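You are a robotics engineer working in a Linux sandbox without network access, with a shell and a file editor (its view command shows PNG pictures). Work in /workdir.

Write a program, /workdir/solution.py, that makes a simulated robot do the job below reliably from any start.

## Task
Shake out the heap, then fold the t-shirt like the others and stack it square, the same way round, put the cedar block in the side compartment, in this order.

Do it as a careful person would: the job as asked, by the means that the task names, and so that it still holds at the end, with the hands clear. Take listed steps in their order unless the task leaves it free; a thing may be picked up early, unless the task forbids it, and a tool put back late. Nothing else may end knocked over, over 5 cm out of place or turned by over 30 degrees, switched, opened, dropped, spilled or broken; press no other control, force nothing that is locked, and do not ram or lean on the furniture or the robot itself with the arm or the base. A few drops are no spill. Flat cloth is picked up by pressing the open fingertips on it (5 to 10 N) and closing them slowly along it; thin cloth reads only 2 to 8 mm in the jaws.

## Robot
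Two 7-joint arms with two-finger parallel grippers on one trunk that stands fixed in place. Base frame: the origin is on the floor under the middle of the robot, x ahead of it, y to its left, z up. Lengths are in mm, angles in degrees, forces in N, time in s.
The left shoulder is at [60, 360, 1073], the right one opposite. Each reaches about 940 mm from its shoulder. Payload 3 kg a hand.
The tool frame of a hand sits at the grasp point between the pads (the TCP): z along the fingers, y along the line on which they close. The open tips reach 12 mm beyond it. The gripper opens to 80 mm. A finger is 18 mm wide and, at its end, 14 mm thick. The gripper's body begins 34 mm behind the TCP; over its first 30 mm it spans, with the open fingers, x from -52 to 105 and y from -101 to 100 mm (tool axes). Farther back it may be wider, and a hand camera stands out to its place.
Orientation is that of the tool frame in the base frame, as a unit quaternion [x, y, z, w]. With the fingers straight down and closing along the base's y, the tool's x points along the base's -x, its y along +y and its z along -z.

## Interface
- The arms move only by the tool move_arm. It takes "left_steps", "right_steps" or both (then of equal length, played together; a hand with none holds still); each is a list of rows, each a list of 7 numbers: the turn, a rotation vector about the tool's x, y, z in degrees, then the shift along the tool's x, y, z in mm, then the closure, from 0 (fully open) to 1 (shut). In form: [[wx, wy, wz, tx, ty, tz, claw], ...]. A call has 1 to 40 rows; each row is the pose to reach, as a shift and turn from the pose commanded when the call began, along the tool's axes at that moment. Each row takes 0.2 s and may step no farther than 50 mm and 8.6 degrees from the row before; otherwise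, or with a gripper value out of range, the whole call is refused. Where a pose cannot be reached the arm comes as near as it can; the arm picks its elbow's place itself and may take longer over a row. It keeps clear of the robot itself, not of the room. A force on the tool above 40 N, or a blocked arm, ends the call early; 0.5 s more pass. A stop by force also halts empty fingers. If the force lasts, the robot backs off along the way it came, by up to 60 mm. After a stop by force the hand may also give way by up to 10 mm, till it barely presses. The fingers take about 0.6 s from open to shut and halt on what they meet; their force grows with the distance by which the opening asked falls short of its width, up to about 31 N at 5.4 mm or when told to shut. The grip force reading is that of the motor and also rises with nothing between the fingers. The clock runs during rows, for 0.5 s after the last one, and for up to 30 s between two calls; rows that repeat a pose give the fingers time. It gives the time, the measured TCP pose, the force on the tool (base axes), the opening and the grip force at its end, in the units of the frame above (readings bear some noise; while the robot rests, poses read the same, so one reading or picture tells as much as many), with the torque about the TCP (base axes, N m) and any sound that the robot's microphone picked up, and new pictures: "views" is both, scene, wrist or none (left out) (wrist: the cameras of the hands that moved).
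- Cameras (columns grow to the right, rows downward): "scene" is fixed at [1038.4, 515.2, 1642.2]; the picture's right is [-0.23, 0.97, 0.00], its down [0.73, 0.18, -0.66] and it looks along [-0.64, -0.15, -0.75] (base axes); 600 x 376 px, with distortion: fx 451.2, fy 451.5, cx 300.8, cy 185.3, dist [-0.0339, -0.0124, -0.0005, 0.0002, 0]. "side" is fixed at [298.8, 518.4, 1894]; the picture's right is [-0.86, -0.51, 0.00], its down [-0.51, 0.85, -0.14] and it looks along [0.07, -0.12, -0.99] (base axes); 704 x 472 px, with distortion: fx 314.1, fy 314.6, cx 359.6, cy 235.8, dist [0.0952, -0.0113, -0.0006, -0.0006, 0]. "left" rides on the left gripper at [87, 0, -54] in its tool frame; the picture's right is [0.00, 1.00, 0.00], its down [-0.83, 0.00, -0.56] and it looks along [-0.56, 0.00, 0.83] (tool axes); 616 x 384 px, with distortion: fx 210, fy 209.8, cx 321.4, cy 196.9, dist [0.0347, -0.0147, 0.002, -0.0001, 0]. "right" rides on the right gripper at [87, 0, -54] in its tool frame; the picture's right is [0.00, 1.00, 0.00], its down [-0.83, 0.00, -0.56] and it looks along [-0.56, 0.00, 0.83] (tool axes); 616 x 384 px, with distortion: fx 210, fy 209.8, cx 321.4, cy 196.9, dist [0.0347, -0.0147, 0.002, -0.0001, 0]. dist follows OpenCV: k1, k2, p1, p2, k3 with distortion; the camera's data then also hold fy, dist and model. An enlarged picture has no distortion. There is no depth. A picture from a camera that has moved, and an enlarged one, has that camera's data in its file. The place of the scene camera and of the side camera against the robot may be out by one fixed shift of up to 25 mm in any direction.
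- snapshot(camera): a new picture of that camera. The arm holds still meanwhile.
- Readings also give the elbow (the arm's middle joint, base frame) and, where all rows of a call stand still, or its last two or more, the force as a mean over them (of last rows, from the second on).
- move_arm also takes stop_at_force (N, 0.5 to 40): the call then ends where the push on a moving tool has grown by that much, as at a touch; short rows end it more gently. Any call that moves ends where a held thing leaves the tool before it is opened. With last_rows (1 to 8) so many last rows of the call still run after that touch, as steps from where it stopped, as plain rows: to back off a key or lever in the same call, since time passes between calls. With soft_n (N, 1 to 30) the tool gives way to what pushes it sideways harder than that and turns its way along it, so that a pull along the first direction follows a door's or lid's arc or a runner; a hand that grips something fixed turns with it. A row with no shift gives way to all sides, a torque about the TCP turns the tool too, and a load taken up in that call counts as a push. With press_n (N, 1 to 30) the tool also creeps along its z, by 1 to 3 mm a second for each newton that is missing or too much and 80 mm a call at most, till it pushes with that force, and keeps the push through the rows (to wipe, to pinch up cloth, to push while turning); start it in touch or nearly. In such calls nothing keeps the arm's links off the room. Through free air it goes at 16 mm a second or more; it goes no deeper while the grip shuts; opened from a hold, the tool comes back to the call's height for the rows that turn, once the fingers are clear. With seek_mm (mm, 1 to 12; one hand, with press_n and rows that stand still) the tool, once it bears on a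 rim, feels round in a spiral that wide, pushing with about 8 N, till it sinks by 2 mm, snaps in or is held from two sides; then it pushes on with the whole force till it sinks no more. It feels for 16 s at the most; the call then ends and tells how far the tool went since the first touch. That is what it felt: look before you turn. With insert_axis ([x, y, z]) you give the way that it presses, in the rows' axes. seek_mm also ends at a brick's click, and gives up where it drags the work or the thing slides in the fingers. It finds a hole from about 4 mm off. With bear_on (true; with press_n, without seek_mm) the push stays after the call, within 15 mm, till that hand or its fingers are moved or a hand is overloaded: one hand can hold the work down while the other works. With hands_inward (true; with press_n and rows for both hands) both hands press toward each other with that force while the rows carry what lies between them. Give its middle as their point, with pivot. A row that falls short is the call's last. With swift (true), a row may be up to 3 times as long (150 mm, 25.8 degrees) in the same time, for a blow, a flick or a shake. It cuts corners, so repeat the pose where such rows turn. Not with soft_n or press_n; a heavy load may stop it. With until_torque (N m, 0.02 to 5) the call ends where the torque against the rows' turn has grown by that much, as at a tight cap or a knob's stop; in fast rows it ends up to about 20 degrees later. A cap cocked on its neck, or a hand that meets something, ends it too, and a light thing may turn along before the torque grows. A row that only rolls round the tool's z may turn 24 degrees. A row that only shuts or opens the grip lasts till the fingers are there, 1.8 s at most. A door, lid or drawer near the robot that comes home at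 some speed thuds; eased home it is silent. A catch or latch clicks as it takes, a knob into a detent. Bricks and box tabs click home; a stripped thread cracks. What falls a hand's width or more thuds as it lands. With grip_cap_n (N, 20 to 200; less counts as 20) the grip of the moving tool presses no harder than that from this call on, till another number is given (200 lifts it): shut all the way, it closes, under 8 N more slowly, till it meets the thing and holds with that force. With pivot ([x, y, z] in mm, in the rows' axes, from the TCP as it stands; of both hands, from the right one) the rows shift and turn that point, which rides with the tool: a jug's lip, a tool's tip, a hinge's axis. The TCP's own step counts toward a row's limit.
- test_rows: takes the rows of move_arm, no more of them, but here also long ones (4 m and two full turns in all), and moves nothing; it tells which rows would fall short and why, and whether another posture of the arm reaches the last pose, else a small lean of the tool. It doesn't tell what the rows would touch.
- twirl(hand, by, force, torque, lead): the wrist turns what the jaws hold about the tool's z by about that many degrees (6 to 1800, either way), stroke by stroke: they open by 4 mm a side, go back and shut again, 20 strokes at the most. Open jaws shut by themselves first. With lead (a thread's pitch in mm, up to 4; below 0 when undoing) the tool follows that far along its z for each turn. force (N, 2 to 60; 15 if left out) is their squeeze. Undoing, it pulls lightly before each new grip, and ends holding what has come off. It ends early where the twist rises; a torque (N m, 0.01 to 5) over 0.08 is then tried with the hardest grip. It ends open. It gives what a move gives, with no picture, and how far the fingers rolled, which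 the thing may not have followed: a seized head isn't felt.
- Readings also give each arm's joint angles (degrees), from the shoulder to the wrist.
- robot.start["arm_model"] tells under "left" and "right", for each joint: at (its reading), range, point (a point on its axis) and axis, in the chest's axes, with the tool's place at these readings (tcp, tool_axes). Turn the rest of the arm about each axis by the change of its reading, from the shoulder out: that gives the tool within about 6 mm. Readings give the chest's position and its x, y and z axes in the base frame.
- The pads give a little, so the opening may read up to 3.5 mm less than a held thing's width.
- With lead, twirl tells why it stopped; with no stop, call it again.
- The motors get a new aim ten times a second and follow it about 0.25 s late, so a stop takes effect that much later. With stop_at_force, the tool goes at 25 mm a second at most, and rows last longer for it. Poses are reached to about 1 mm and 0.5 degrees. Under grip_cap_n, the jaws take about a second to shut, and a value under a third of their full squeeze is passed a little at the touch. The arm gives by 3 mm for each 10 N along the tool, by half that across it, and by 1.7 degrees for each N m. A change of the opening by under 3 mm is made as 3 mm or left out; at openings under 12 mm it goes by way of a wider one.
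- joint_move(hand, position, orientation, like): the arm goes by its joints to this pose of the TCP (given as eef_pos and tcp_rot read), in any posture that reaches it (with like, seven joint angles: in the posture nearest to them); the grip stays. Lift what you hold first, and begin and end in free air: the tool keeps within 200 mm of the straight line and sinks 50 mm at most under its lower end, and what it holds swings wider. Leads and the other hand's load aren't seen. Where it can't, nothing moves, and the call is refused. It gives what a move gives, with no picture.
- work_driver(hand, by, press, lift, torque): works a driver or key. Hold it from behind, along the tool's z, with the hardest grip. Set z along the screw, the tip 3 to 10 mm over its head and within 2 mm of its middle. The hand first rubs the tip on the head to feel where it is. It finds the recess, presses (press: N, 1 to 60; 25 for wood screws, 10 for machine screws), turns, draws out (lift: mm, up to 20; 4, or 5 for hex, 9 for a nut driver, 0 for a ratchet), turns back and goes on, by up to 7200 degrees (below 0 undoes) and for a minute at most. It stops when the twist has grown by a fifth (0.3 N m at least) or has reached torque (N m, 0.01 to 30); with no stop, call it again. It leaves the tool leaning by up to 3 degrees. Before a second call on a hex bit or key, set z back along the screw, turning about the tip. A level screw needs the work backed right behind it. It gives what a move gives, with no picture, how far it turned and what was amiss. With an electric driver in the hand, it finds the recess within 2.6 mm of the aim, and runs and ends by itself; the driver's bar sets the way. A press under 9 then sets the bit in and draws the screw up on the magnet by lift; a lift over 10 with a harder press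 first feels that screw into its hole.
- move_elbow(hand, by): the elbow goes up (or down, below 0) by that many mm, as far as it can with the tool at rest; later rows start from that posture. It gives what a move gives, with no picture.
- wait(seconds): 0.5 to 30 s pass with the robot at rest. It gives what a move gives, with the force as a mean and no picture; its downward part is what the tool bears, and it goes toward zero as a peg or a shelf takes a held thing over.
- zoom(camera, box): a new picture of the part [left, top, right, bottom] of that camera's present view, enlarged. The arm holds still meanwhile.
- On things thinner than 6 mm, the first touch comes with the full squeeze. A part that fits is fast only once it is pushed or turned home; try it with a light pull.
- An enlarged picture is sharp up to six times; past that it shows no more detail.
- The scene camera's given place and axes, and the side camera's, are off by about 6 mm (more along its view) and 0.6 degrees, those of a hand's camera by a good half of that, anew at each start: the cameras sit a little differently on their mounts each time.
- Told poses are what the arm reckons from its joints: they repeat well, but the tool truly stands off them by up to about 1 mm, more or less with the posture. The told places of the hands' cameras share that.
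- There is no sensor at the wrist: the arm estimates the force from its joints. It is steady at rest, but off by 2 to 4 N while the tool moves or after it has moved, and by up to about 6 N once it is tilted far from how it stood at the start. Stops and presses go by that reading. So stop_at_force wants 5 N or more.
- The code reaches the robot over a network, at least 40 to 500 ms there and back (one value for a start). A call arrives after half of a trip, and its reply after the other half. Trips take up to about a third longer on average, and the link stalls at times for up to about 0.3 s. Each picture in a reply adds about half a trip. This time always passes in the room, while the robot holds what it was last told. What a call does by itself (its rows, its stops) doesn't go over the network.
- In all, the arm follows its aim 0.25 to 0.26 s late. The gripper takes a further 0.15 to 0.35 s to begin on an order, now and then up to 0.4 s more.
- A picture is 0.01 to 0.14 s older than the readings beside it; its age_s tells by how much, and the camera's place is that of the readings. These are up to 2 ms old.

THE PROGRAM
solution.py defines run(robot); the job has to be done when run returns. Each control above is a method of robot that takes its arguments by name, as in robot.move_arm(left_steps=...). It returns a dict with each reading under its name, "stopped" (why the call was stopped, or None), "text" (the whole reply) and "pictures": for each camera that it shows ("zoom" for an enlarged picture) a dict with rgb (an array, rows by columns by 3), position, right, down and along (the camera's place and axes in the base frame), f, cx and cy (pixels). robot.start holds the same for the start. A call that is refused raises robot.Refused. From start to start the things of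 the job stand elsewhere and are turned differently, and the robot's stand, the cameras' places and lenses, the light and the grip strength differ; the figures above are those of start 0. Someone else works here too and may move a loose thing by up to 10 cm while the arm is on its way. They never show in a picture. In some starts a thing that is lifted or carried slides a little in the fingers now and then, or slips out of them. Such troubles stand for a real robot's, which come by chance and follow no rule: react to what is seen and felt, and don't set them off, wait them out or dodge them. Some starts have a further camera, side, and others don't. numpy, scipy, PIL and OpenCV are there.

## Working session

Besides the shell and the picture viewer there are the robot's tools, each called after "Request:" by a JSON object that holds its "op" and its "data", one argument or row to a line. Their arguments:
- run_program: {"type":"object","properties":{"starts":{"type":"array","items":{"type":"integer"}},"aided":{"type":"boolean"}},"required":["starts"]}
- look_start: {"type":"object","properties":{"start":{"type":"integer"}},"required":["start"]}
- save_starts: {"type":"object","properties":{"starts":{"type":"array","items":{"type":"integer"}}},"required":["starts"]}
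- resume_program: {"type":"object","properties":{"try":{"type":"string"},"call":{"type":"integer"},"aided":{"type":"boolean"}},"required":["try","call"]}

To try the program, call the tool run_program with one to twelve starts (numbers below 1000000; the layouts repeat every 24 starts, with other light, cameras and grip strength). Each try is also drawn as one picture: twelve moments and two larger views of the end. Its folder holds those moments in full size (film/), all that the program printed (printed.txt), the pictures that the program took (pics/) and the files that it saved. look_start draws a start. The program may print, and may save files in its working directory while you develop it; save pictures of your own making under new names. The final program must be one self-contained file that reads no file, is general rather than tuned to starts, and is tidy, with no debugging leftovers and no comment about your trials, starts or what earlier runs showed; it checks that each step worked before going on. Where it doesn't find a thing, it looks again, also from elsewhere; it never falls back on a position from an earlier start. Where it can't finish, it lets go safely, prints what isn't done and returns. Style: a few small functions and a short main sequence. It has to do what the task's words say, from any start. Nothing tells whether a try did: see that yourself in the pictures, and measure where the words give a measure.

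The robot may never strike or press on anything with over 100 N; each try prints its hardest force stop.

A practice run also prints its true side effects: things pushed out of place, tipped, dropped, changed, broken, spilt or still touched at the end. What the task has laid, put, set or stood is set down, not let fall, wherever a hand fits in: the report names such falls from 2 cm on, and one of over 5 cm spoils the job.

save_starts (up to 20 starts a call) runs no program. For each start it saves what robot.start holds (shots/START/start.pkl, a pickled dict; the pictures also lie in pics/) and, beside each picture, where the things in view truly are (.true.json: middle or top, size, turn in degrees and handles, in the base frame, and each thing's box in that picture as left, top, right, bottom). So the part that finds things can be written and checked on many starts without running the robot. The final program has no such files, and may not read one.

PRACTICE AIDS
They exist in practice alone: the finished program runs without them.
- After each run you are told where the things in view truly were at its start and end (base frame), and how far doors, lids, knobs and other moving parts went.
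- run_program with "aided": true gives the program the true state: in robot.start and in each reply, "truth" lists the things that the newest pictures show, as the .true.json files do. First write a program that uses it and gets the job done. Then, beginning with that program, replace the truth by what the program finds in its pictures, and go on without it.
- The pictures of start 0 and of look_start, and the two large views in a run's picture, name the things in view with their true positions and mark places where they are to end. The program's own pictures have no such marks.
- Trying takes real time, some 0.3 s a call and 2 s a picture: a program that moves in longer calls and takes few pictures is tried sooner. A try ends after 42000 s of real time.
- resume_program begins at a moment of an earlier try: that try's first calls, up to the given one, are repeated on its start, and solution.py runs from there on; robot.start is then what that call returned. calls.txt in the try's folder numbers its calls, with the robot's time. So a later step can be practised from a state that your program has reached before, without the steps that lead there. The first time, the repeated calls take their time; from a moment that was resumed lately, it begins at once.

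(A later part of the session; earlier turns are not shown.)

```bash
cd /workdir; ls; ls dev tmp tries 2>/dev/null | head -100; cat dev/core.py
```

```text
dev
log.txt
pics
runs
shots
solution.py
start0
tmp
dev:
core.py
d1.py
dbg.py
e1.py
e2.py
e3.py
e4.py
e5.py
e6.py
e7.py
ex.py
kin.py
lib0.py

tmp:
a.png
b.png
c1.py
fake.py
fk49.py
k1.py
mont.py
o1.py
p1.py
scene0.png
scene1.png
side0.png
side1.png
v1.py
v2.py
w
"""Shake out a t-shirt, fold it, stack it on the pile and put the cedar block away.

Lengths are in mm and angles in degrees, in the base frame. A hand's pose is the vector
[x, y, z, yaw, lean_x, lean_y, claw]: yaw is the heading in which its camera looks, and the
lean is the level direction in which its fingers point, times their angle from straight down.
"""
import itertools

import cv2
import numpy as np
from scipy import ndimage
from scipy.spatial.transform import Rotation

TABLE = 780.0
HANDS = ("left", "right")
SIDE = {"left": 1, "right": -1}
OTHER = {"left": "right", "right": "left"}
SHOULDER = {h: np.array([60.0, 360.0 * SIDE[h], 1073.0]) for h in HANDS}
MAX_SPAN = 700.0
HAND_CORNERS = np.array([[x, y, z] for x, w, z in ((-32, 101, -34), (32, 101, -34), (105, 50, -34), (-52, 50, -60))
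                         for y in (-w, w)], float)
OPEN, PINCH, SHUT = 0.0, 0.5, 1.0


class Failure(Exception):
    """A step did not work."""


# ---------------------------------------------------------------- geometry

def norm(v):
    return np.linalg.norm(v, axis=-1)


def unit(v):
    return np.asarray(v, float) / max(norm(v), 1e-9)


def way(angle):
    return np.array([np.cos(np.radians(angle)), np.sin(np.radians(angle))])


def heading(v):
    return np.degrees(np.arctan2(v[1], v[0]))


def left_of(v):
    return np.array([-v[1], v[0]])


def wrap(angle, period=360):
    return (angle + period / 2) % period - period / 2


def above(xy, height):
    return np.array([xy[0], xy[1], TABLE + height])


def pose(point, yaw, lean=(0, 0), claw=OPEN):
    return np.array([*point, yaw, *lean, claw], float)


def shifted(q, by=(0, 0, 0), claw=None):
    return pose(q[:3] + by, q[3], q[4:6], q[6] if claw is None else claw)


def rotation(q):
    lean = cv2.Rodrigues(np.radians([q[5], -q[4], 0.0]))[0]
    (c, s) = way(q[3])
    return lean @ np.array([[-c, -s, 0], [-s, c, 0], [0, 0, -1]])


def radius(hand, point):
    return norm(np.asarray(point)[..., :2] - SHOULDER[hand][:2])


def azimuth(hand, point):
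    return heading(point[:2] - SHOULDER[hand][:2])


def span(hand, q):
    """Distance from the shoulder to the wrist's middle."""
    fingers = rotation(q)[:, 2]
    flange = q[:3] - 207 * fingers - SHOULDER[hand]
    along = flange @ fingers
    return np.hypot(along, norm(flange - along * fingers) - 88)


def roll(hand, q):
    """About what the last joint reads; it turns from -209 to 119."""
    return SIDE[hand] * (q[3] - azimuth(hand, q))


def posture(hand, q):
    """Joint angles that reach about this pose with the elbow straight up."""
    fingers = rotation(q)[:, 2]
    flange = q[:3] - 207 * fingers - SHOULDER[hand]
    tilt = q[4:6] @ unit(flange[:2])
    wrist = np.array([norm(flange[:2]), flange[2]]) - 88 * way(tilt)
    far = min(norm(wrist), 718)
    upper = 75.4 - heading(wrist) - np.degrees(np.arccos((far ** 2 - 47624) / (653.2 * far)))
    elbow = 206.8 - np.degrees(np.arccos((260960 - far ** 2) / 256577))
    return [-SIDE[hand] * heading(flange), upper, 0, elbow, 0, 180 - upper - elbow + tilt, roll(hand, q)]


def clearance(q):
    """Height of the gripper body's lowest corner over the TCP."""
    return (HAND_CORNERS @ rotation(q)[2]).min()


def reaching(hand, point, yaw, claw=SHUT, least=0):
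    """The pose at a point that leans outward no more than it must, drawn in if it is too far off."""
    point = np.array(point, float)
    out = way(azimuth(hand, point))
    for pull in range(0, 400, 10):
        for angle in range(least, int(45 + (point[2] - TABLE) / 6), 3):
            q = pose(point - [*(out * pull), 0], yaw, out * angle, claw)
            q[2] = max(q[2], TABLE + 8 - clearance(q))
            if span(hand, q) < MAX_SPAN:
                return q
    raise Failure("a place is out of reach")


def gripping(hand, point, across, yaw_now, camera_to=None, lean_to=None):
    """(cost, pose) for fingers that come down level at a point and close along a direction, or near it."""
    best = (np.inf, None)
    centre = azimuth(hand, point)
    for yaw in heading(across) + 90 + np.arange(-540, 360, 10):
        twist = abs(wrap(yaw - heading(across) - 90, 180))
        turn = SIDE[hand] * (yaw - centre)
        if not -190 < turn < 100 or (camera_to is not None and way(yaw) @ camera_to > 0):
            continue
        for tilt in range(-36, 19, 3):
            q = pose(point, yaw, way(yaw) * tilt, PINCH)
            wish = 0 if lean_to is None else way(yaw) @ lean_to
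            cost = 2 * twist + abs(tilt - wish) + 0.1 * abs(yaw - yaw_now) + 0.5 * max(abs(turn + 45) - 110, 0)
            if cost < best[0] and span(hand, q) < MAX_SPAN:
                best = (cost, q)
    return best


def viewing(hand, target, height, yaw=None):
    """The pose whose camera looks at a point from as nearly overhead as the arm reaches."""
    out = way(azimuth(hand, target))
    yaw = azimuth(hand, target) if yaw is None else yaw
    for back in range(0, 700, 15):
        q = pose((0, 0, 0), yaw, out * np.degrees(np.arctan2(back, height)) - 24 * way(yaw))
        q[:3] = target + [*(-out * back), height] - rotation(q) @ [87, 0, -54]
        if span(hand, q) < MAX_SPAN - 15:
            return q
    raise Failure("a place is too far off to look at")


# ---------------------------------------------------------------- motion

class Arms:
    """The robot, moved through lists of poses."""

    def __init__(self, robot):
        self.robot = robot
        self.claw = {h: OPEN if robot.start[h + "_opening"] > 60 else SHUT for h in HANDS}
        self.reply = robot.start
        self.lens = {h: robot.start.get("pictures", {}).get(h) or robot.snapshot(camera=h)["pictures"][h] for h in HANDS}

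    def __getitem__(self, hand):
        """The hand's measured pose."""
        point = np.array(self.reply[hand + "_eef_pos"], float)
        axes = Rotation.from_quat(self.reply[hand + "_tcp_rot"]).as_matrix()
        lean = unit(axes[:2, 2]) * np.degrees(np.arctan2(norm(axes[:2, 2]), -axes[2, 2]))
        upright = rotation(pose(point, 0, lean)).T @ axes
        guess = azimuth(hand, point) + SIDE[hand] * self.reply[hand + "_joint angles"][6]
        return pose(point, guess + wrap(-heading(upright[:, 0]) - guess), lean, self.claw[hand])

    def opening(self, hand):
        return self.reply[hand + "_opening"]

    def play(self, paths, **options):
        """Run equally long lists of poses, one pose a row. Returns why they were stopped, if so."""
        for first in range(0, len(next(iter(paths.values()))), 40):
            steps = {}
            for hand, path in paths.items():
                now, part = self[hand], path[first:first + 40]
                axes = rotation(now)
                steps[hand + "_steps"] = [
                    [*Rotation.from_matrix(axes.T @ rotation(q)).as_rotvec(degrees=True).tolist(),
                     *((q[:3] - now[:3]) @ axes).tolist(), float(q[6])] for q in part]
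                self.claw[hand] = part[-1][6]
            self.reply = self.robot.move_arm(**steps, **options)
            if self.reply["stopped"]:
                return self.reply["stopped"]
        return None

    def jump(self, hand, q):
        """Go to a pose in free air by the joints, which also puts the elbow back up."""
        self.reply = self.robot.joint_move(hand=hand, position=q[:3].tolist(), like=[float(a) for a in posture(hand, q)],
                                           orientation=Rotation.from_matrix(rotation(q)).as_quat().tolist())

    def move(self, goals, step=45.0, slack=12, **options):
        """Take each hand through its list of poses, all in step; over 48 mm a row is a swift move."""
        steps = np.broadcast_to(step, len(next(iter(goals.values()))))
        paths = {hand: [self[hand]] for hand in goals}
        for k, size in enumerate(steps):
            legs = {hand: (paths[hand][-1], goals[hand][k]) for hand in goals}
            rows = max(max(norm((b - a)[:3]) / size, (abs((b - a)[3]) + norm((b - a)[4:6])) * 5.7 / size)
                       for a, b in legs.values())
            for hand, (a, b) in legs.items():
                paths[hand] += [shifted(q, claw=b[6]) for q in np.linspace(a, b, max(int(np.ceil(rows)), 1) + 1)[1:]]
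        if max(steps) > 48:
            options["swift"] = True
        stopped = self.play({hand: path[1:] for hand, path in paths.items()}, **options)
        if "stop_at_force" in options:
            return stopped
        if stopped or any(norm(self[h][:3] - goals[h][-1][:3]) > slack for h in goals):
            raise Failure(f"a move fell short ({stopped or 'out of reach'})")
        return None


# ---------------------------------------------------------------- seeing

def project(picture, points):
    """Pixel places of points in a picture; far outside it for those behind the camera."""
    ray = np.asarray(points, float) - picture["position"]
    depth = np.maximum(ray @ picture["along"], 1e-3)
    x, y = ray @ picture["right"] / depth, ray @ picture["down"] / depth
    k1, k2, p1, p2 = picture.get("dist", (0, 0, 0, 0))[:4]
    r = np.minimum(x * x + y * y, 3.2)
    gain = 1 + k1 * r + k2 * r * r
    x, y = x * gain + 2 * p1 * x * y + p2 * (r + 2 * x * x), y * gain + p1 * (r + 2 * y * y) + 2 * p2 * x * y
    return np.stack([picture["cx"] + picture["f"] * x, picture["cy"] + picture.get("fy", picture["f"]) * y], -1)


class Plan:
    """A picture seen square from above, on a level plane: columns run along `angle`, rows to its left."""

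    def __init__(self, picture, centre, size, cell=2.0, angle=0.0):
        self.centre, self.cell, self.angle = np.asarray(centre, float), cell, angle
        self.axes = np.array([way(angle), way(angle + 90)])
        self.middle = (np.round(np.asarray(size) / cell / 2) * [1, 1]).astype(int)
        self.xy = self.place(np.stack(np.meshgrid(*(np.arange(2 * m + 1) for m in self.middle)), -1))
        points = np.dstack([self.xy, np.full(self.xy.shape[:2], self.centre[2])])
        pixels = project(picture, points).astype(np.float32)
        self.rgb = cv2.remap(picture["rgb"], pixels, None, cv2.INTER_LINEAR).astype(np.float32)
        self.seen = ((pixels > 1) & (pixels < np.array(picture["rgb"].shape[1::-1]) - 2)).all(-1)

    def place(self, cells):
        return self.centre[:2] + (np.asarray(cells) - self.middle) * self.cell @ self.axes

    def cells(self, xy):
        return (np.asarray(xy) - self.centre[:2]) @ self.axes.T / self.cell + self.middle


def yellowness(rgb):
    """About 0.5 on the shirt, 0.1 on wood and -0.55 on the pile, in any light."""
    log = np.log(cv2.GaussianBlur(np.float32(rgb), (0, 0), 0.8) + 6)
    return 2 * log[..., 1] - log[..., 0] - log[..., 2]


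def is_yellow(rgb):
    return (yellowness(rgb) > 0.28) & (rgb[..., 0] >= rgb[..., 1]) & (rgb[..., 0] > 35)


def largest(mask):
    """The largest patch of a mask, without specks and holes."""
    labels, count = ndimage.label(ndimage.binary_opening(mask, iterations=1))
    if count == 0:
        return np.zeros_like(mask)
    return ndimage.binary_fill_holes(labels == 1 + np.argmax(np.bincount(labels.ravel())[1:]))


def photo(arms, hand, points=None):
    """A picture from a hand's camera, enlarged round the given points."""
    if points is None:
        return arms.robot.snapshot(camera=hand)["pictures"][hand]
    q = arms[hand]
    axes = rotation(q)
    camera = dict(arms.lens[hand], position=q[:3] + axes @ [87, 0, -54],
                  right=axes[:, 1], down=axes @ [-0.83, 0, -0.56], along=axes @ [-0.56, 0, 0.83])
    pixels = project(camera, points)
    size = np.array(camera["rgb"].shape[1::-1])
    half = size * np.clip((np.ptp(pixels, axis=0) / size).max(), 0.17, 1) / 2
    middle = np.clip((pixels.min(0) + pixels.max(0)) / 2, half, size - half)
    box = np.round([*(middle - half), *(middle + half)]).astype(int).tolist()
    return arms.robot.zoom(camera=hand, box=box)["pictures"]["zoom"]


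def ring(centre, size):
    return np.array([centre + [*(way(a) * size), 0] for a in range(0, 360, 30)])
```

```bash
cd /workdir; cat dev/dbg.py dev/ex.py dev/d1.py
```

```text
# ---------------------------------------------------------------- development aids
import os, pickle, time, traceback
np.set_printoptions(precision=1, suppress=True, linewidth=200)
LOG = open('log.txt', 'a')
def print(*a):
    LOG.write(' '.join(str(x) for x in a) + '\n'); LOG.flush()
try: START = int(os.getcwd().split('start')[-1].split('_')[0])
except ValueError: START = -1
class Spy:
    def __init__(s, robot):
        s.r = robot; s.start = robot.start; s.Refused = robot.Refused; s.n = 0; s.truth = {}; s.t0 = time.time()
    def __getattr__(s, name):
        def call(**k):
            s.n += 1
            r = getattr(s.r, name)(**k)
            for t in r.get('truth') or []: s.truth[t['name']] = t
            if r.get('pictures'):
                pickle.dump({k2: v for k2, v in r.items()}, open(f'{s.n:03d}_{k.get("camera", "m")}{"z" if name == "zoom" else ""}.pkl', 'wb'))
                t = next((t for t in r.get('truth') or [] if t['name'] == 'yellow t-shirt'), None)
                print(f'  #{s.n} {name} {k.get("camera")}', *([t['own_corners'], t['neck'], t['lies_open'], t['top_z']] if t else []))
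            if 'left_eef_pos' in r:
                rows = len(k.get('left_steps') or k.get('right_steps') or [])
                print(f'  #{s.n} t={r["time"]} ({time.time() - s.t0:.0f}) {rows or name}', *[f'{h[0].upper()}{np.round(r[h + "_eef_pos"]).astype(int)} F{np.round(r[h + "_ft_force"]).astype(int)} o{r[h + "_opening"]} j{np.round(r[h + "_joint angles"]).astype(int)}' for h in HANDS if h + '_steps' in k or k.get('hand') == h], r['stopped'] or '', *[l for l in r['text'].split('\n') if 'short' in l or 'thud' in l or 'sound' in l])
            return r
        return call
def true_shirt(arms, cam='side'):
    arms.robot.snapshot(camera=cam); t = arms.robot.truth['yellow t-shirt']
    return np.array(t['own_corners'] + [t['neck']])


BODY = np.array([(-150, 0), (150, 0), (150, 380), (57, 405), (30, 391), (-30, 391), (-57, 405), (-150, 380)], float)
SLEEVE = np.array([(150, 275), (190, 250), (230, 325), (150, 380)], float)
def kernel(angle, cell):
    n = int(330 / cell)
    axes = np.array([way(angle - 90), way(angle)])
    def draw(poly):
        return cv2.fillPoly(np.zeros((2 * n + 1, 2 * n + 1), np.uint8), [np.int32((((poly - (0, 200)) @ axes) / cell + n) * 8)], 1, shift=3) > 0
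    body = draw(BODY); sleeves = draw(SLEEVE) | draw(SLEEVE * (-1, 1))
    k = np.where(body, 1, np.where(sleeves, 0.3, -1.0 * (ndimage.distance_transform_edt(~body) * cell < 45)))
    return np.float32(k / np.abs(k).sum())
def fit(plan, mask, angles):
    cell = plan.cell * 2
    image = np.pad(np.where(mask, 1, -1.0 * plan.seen)[::2, ::2], int(330 / cell)).astype(np.float32)
    best = (-9,)
    for a in angles:
        _, score, _, at = cv2.minMaxLoc(cv2.matchTemplate(image, kernel(a - plan.angle, cell), cv2.TM_CCORR))
        if score > best[0]: best = (score, plan.place(np.array(at) * 2), a)
    return best
def look(arms, hand, xy, size, z=6, extra={}):
    t = above(xy, z)
    g = {hand: [viewing(hand, t, max(330, size * 1.5))]}
    g.update({h: [q] for h, q in extra.items()})
    arms.move(g, step=100)
    pic = photo(arms, hand, ring(t, size)); plan = Plan(pic, t, (size * 2.4,) * 2)
    return plan, largest(is_yellow(plan.rgb))
def pinch(arms, spots, n=6):
    arms.move({h: [shifted(q, (0, 0, 80)), shifted(q)] for h, q in spots.items()}, step=(100, 30))
    c0 = {h: q[6] for h, q in spots.items()}
    arms.play({h: [shifted(arms[h], (*way(arms[h][3]) * 0.6 * (min(k, 7) % 2), 0), c) for k, c in enumerate([c0[h]] * 2 + list(np.linspace(c0[h], 1, 6)) + [1])] for h in spots}, press_n=n)
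def carry(arms, stops, gap, **kw):
    now = heading(arms['left'][:2] - arms['right'][:2])
    return arms.move({h: [reaching(h, above(np.array(m) + SIDE[h] * way(a) * gap / 2, z), arms[h][3] + wrap(a - now)) for m, z, a in stops] for h in HANDS}, **kw)
def release(arms, hands, back=(0, 0)):
    arms.move({h: [shifted(arms[h], claw=.7), shifted(arms[h], (*back, 6), .7), shifted(arms[h], (*back, 90), .7)] for h in hands})
def ends(plan, mask, p, d):
    s = np.arange(-300, 300, 2.); c = np.round(plan.cells(p + s[:, None] * d)).astype(int).clip(0, mask.shape[0] - 1)
    s = s[mask[c[:, 1], c[:, 0]]]; return s.min(), s.max()
def box(plan, mask):
    (c, (w, l), a) = cv2.minAreaRect(np.float32(plan.xy[mask]))
    if w > l: w, l, a = l, w, a - 90
    return np.array(c), w, l, a + 90
PARK = pose((430, -330, 1080), 0)
def run(robot):
    arms = Arms(Spy(robot)); R = arms.robot
    try: main(arms, R)
    except Exception: print(traceback.format_exc())
def seen(R, name, cam='side'):
    R.snapshot(camera=cam); return R.truth[name]
def main(arms, R):
    for t in R.start['truth']: R.truth[t['name']] = t
    T = R.truth
    comp = np.array(T['side compartment']['top'][:2]); heap = np.array(T['yellow t-shirt']['centre'][:2]); block = np.array(T['cedar block']['centre'][:2])
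    lat = way(T['side compartment']['yaw']); lat *= np.sign(lat @ (comp - heap)); e = -left_of(lat)
    def view(**k):
        arms.move({h: [viewing(h, above(p, 0), 470)] for h, p in k.items()}, step=100)
        for h in k: R.snapshot(camera=h)
    view(left=(600, 420), right=(600, -420))
    arms.move({'left': [viewing('left', above((600, 40), 0), 470)]}, step=100); R.snapshot(camera='left')
    view(left=comp + lat * 60, right=heap)
    photo(arms, 'left', ring(above(comp + lat * 110, 22), 230))
    arms.move({'right': [viewing('right', above((560, -420), 0), 400)]}, step=100)
    def tray():
        t = seen(R, 'side compartment', 'left'); l = way(t['yaw']); l *= np.sign(l @ lat)
        return np.array(t['top'][:2]), l
    def drag(c0, l0, c1, l1):
        g0, g1 = c0 - l0 * 34, c1 - l1 * 34
        q = gripping('left', above(g0, 21), l0, azimuth('left', g0) - 30)[1]; q[4:6] += l0 * 12; q[6] = 0.55
        arms.jump('left', shifted(q, (0, 0, 90)))
        arms.move({'left': [q]}, step=25)
        arms.move({'left': [shifted(q, claw=1)]})
        turn = wrap(heading(l1) - heading(l0))
        q1 = reaching('left', above(g1, 21), q[3] + turn); q1[4:6] += l1 * 12; q1[2] = q[2]
        arms.move({'left': [q1]}, step=25)
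        arms.move({'left': [shifted(q1, claw=0.7)]}); arms.move({'left': [shifted(q1, (0, 0, 90), 0.7)]})
        arms.move({'left': [viewing('left', above(c1 + l1 * 110, 22), 380)]}, step=100)
        photo(arms, 'left', ring(above(c1 + l1 * 110, 22), 230))
        c, l = tray(); print('DRAG wanted', c1, round(heading(l1)), 'got', c, round(heading(l)), 'turn', round(turn), 'move', c1 - c0)
        return c, l
    u = unit(comp - e * 100 - block); l1 = way(heading(u) - 25)
    c, l = drag(comp, lat, block + u * 330 - left_of(u) * 60, l1)
    c, l = drag(c, l, comp, lat)
    hand = min(HANDS, key=lambda h: max(radius(h, block), radius(h, c - e * 80)))
    if hand == 'right': arms.move({'left': [viewing('left', above((500, 560), 0), 400)]}, step=100)
    arms.jump(hand, viewing(hand, above(block, 22), 330)); photo(arms, hand, ring(above(block, 22), 160))
    arms.move({hand: [viewing(hand, above(block, 22), 190)]}, step=100); photo(arms, hand, ring(above(block, 22), 80))
    b = R.truth['cedar block']; block = np.array(b['centre'][:2]); d = way(b['yaw'] + 90)
    q = gripping(hand, above(block, 18), d, arms[hand][3])[1]; q[6] = 0
    arms.move({hand: [shifted(q, (0, 0, 60))]}, step=100); R.snapshot(camera=hand)
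    arms.move({hand: [q]}, step=20); arms.move({hand: [shifted(q, claw=1)]})
    arms.move({hand: [shifted(q, (0, 0, 130), 1)]}); R.snapshot(camera=hand)
    g = gripping(hand, above(c - e * 70, 24), e, q[3])[1]; g[6] = 1; print('block poses', q, g)
    arms.move({hand: [shifted(g, (0, 0, 120))]}); arms.move({hand: [g]}, step=25)
    arms.move({hand: [shifted(g, claw=0)]}); arms.move({hand: [shifted(g, (0, 0, 100), 0)]})
    arms.move({hand: [viewing(hand, above(c, 22), 330)]}, step=100); photo(arms, hand, ring(above(c, 22), 200))
```

```bash
cd /workdir; ls runs | tail -30; ls runs/012_start96; cat runs/012_start96/log.txt | cut -c1-220; cat runs/012_start110/log.txt | cut -c1-220 | tail -22
```

```text
006_start19
006_start6
007_start1
007_start19
007_start25
007_start30
007_start43
007_start49
007_start54
007_start6
007_start67
007_start73
007_start78
007_start91
008_start49
009_start49
010_start49
011_start49
012_start101
012_start102
012_start104
012_start107
012_start110
012_start111
012_start112
012_start118
012_start96
012_start97
012_start98
012_start99
002_left.pkl
003_right.pkl
005_left.pkl
007_left.pkl
008_right.pkl
009_leftz.pkl
calls.txt
film
film.png
log.txt
pics
printed.txt
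solution.py
  #1 t=2.8 (8) 6 L[ 657  427 1167] F[-1  1  0] o79.9 j[-11  27   7  64  -3 113   1] R[ 657 -427 1165] F[-1  1  0] o79.9 j[  5  28 -17  64   6 113  -4] 
  #2 snapshot left [[751.0, 103.0, 781.0], [817.0, 93.0, 781.0], [859.0, 88.0, 785.0], [668.0, 107.0, 781.0]] [857.0, 41.0, 781.0] 0.24 853.0
  #3 snapshot right [[751.0, 103.0, 781.0], [817.0, 93.0, 781.0], [859.0, 88.0, 785.0], [668.0, 107.0, 781.0]] [857.0, 41.0, 781.0] 0.24 853.0
  #4 t=5.5 (18) 4 L[ 599   43 1172] F[-1  0  1] o79.9 j[ 15  26  22  67  -8 104   5] 
  #5 snapshot left [[751.0, 103.0, 781.0], [817.0, 93.0, 781.0], [859.0, 88.0, 785.0], [668.0, 107.0, 781.0]] [857.0, 41.0, 781.0] 0.24 853.0
  #6 t=8.7 (28) 10 L[ 132  902 1168] F[-1  0  2] o79.9 j[-47  19 -44  82  10 108  -8] R[ 633   20 1204] F[ 0  0 -1] o79.9 j[35 23 -2 69  0 84  0] 
  #7 snapshot left [[751.0, 103.0, 781.0], [817.0, 93.0, 781.0], [859.0, 88.0, 785.0], [668.0, 107.0, 781.0]] [857.0, 41.0, 781.0] 0.24 853.0
  #8 snapshot right [[751.0, 103.0, 781.0], [817.0, 93.0, 781.0], [859.0, 88.0, 785.0], [668.0, 107.0, 781.0]] [857.0, 41.0, 781.0] 0.24 853.0
  #9 zoom left [[751.0, 103.0, 781.0], [817.0, 93.0, 781.0], [859.0, 88.0, 785.0], [668.0, 107.0, 781.0]] [857.0, 41.0, 781.0] 0.24 853.0
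  #10 t=11.2 (38) 5 R[ 616 -426 1091] F[-1  0  0] o79.9 j[  8  18 -18  90   5  97  -4] 
  #11 t=14.7 (47) joint_move L[199 787 891] F[0 2 1] o79.9 j[-43   2 -28 149 -23  28   1] 
  #12 t=16.2 (51) 4 L[198 787 801] F[ 0 -1  0] o36.3 j[-49  18 -22 148 -22  12   2] 
  #13 t=17.6 (55) 1 L[198 787 801] F[-1  1  0] o7.8 j[-50  18 -21 148 -20  12   1] 
  #14 t=20.7 (68) 12 L[346 536 801] F[-8 10 15] o8.0 j[ -9   7 -26 163 -51  11  33] 
  #15 t=21.9 (71) 1 L[346 531 797] F[-1  0  1] o23.9 j[ -8   8 -27 163 -55  10  35] stopped in row 1 (left hand): the force on the tool passed its limit at 42 N (the readings are from after the stop); the commanded pose 
Traceback (most recent call last):
  File "solution.py", line 364, in run
    try: main(arms, R)
         ~~~~^^^^^^^^^
  File "solution.py", line 399, in main
    c, l = drag(comp, lat, block + u * 330 - left_of(u) * 60, l1)
           ~~~~^^^^^^^^^^^^^^^^^^^^^^^^^^^^^^^^^^^^^^^^^^^^^^^^^^
  File "solution.py", line 393, in drag
    arms.move({'left': [shifted(q1, claw=0.7)]}); arms.move({'left': [shifted(q1, (0, 0, 90), 0.7)]})
    ~~~~~~~~~^^^^^^^^^^^^^^^^^^^^^^^^^^^^^^^^^^^
  File "solution.py", line 214, in move
    raise Failure(f"a move fell short ({stopped or 'out of reach'})")
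<run_path>.Failure: a move fell short (stopped in row 1 (left hand): the force on the tool passed its limit at 42 N (the readings are from after the stop); the commanded pose is now the measured one)

  #31 t=47.3 (141) 2 L[ 582 -131  924] F[-1  0  0] o80.0 j[42 46  2 68 -2 76  1] 
  #32 zoom left [[602.0, -366.0, 781.0], [636.0, -424.0, 781.0], [658.0, -459.0, 785.0], [553.0, -300.0, 781.0]] [621.0, -488.0, 781.0] 0.24 853.0
  #33 t=50.0 (149) 3 L[ 558 -113  857] F[ 0 -1  2] o80.0 j[ 37  39   7  94  -6  47 -33] 
  #34 snapshot left [[602.0, -366.0, 781.0], [636.0, -424.0, 781.0], [658.0, -459.0, 785.0], [553.0, -300.0, 781.0]] [621.0, -488.0, 781.0] 0.24 853.0
  #35 t=52.1 (154) 3 L[ 560 -112  798] F[1 0 2] o80.0 j[ 37  45   7  93  -7  41 -33] 
  #36 t=53.8 (160) 1 L[ 559 -112  798] F[1 0 2] o69.2 j[ 38  46   7  93  -7  42 -32] 
  #37 t=55.2 (168) 3 L[ 558 -112  928] F[ 1 -2  1] o69.2 j[ 36  33   9  94  -6  54 -33] 
  #38 snapshot left [[602.0, -366.0, 781.0], [636.0, -424.0, 781.0], [658.0, -459.0, 785.0], [553.0, -300.0, 781.0]] [621.0, -488.0, 781.0] 0.24 853.0
block poses [ 559. -112.  798.  -80.    0.   -0.    0.] [637.2 481.1 804.  -86.    0.   -0.    1. ]
  #39 t=59.4 (187) 14 L[637 481 922] F[ 0 -3  0] o69.0 j[  -5   18   -7  118    4   44 -100] 
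  #40 t=61.5 (196) 5 L[637 481 808] F[1 0 2] o69.0 j[  -6   31   -5  118    5   31 -102] stopped in row 5 (left hand): the force on the tool passed its limit at 73 N (the readings are from after the stop); the commanded 
Traceback (most recent call last):
  File "solution.py", line 364, in run
    try: main(arms, R)
         ~~~~^^^^^^^^^
  File "solution.py", line 411, in main
    arms.move({hand: [shifted(g, (0, 0, 120))]}); arms.move({hand: [g]}, step=25)
                                                  ~~~~~~~~~^^^^^^^^^^^^^^^^^^^^^^
  File "solution.py", line 214, in move
    raise Failure(f"a move fell short ({stopped or 'out of reach'})")
<run_path>.Failure: a move fell short (stopped in row 5 (left hand): the force on the tool passed its limit at 73 N (the readings are from after the stop); the commanded pose is now the measured one)
```

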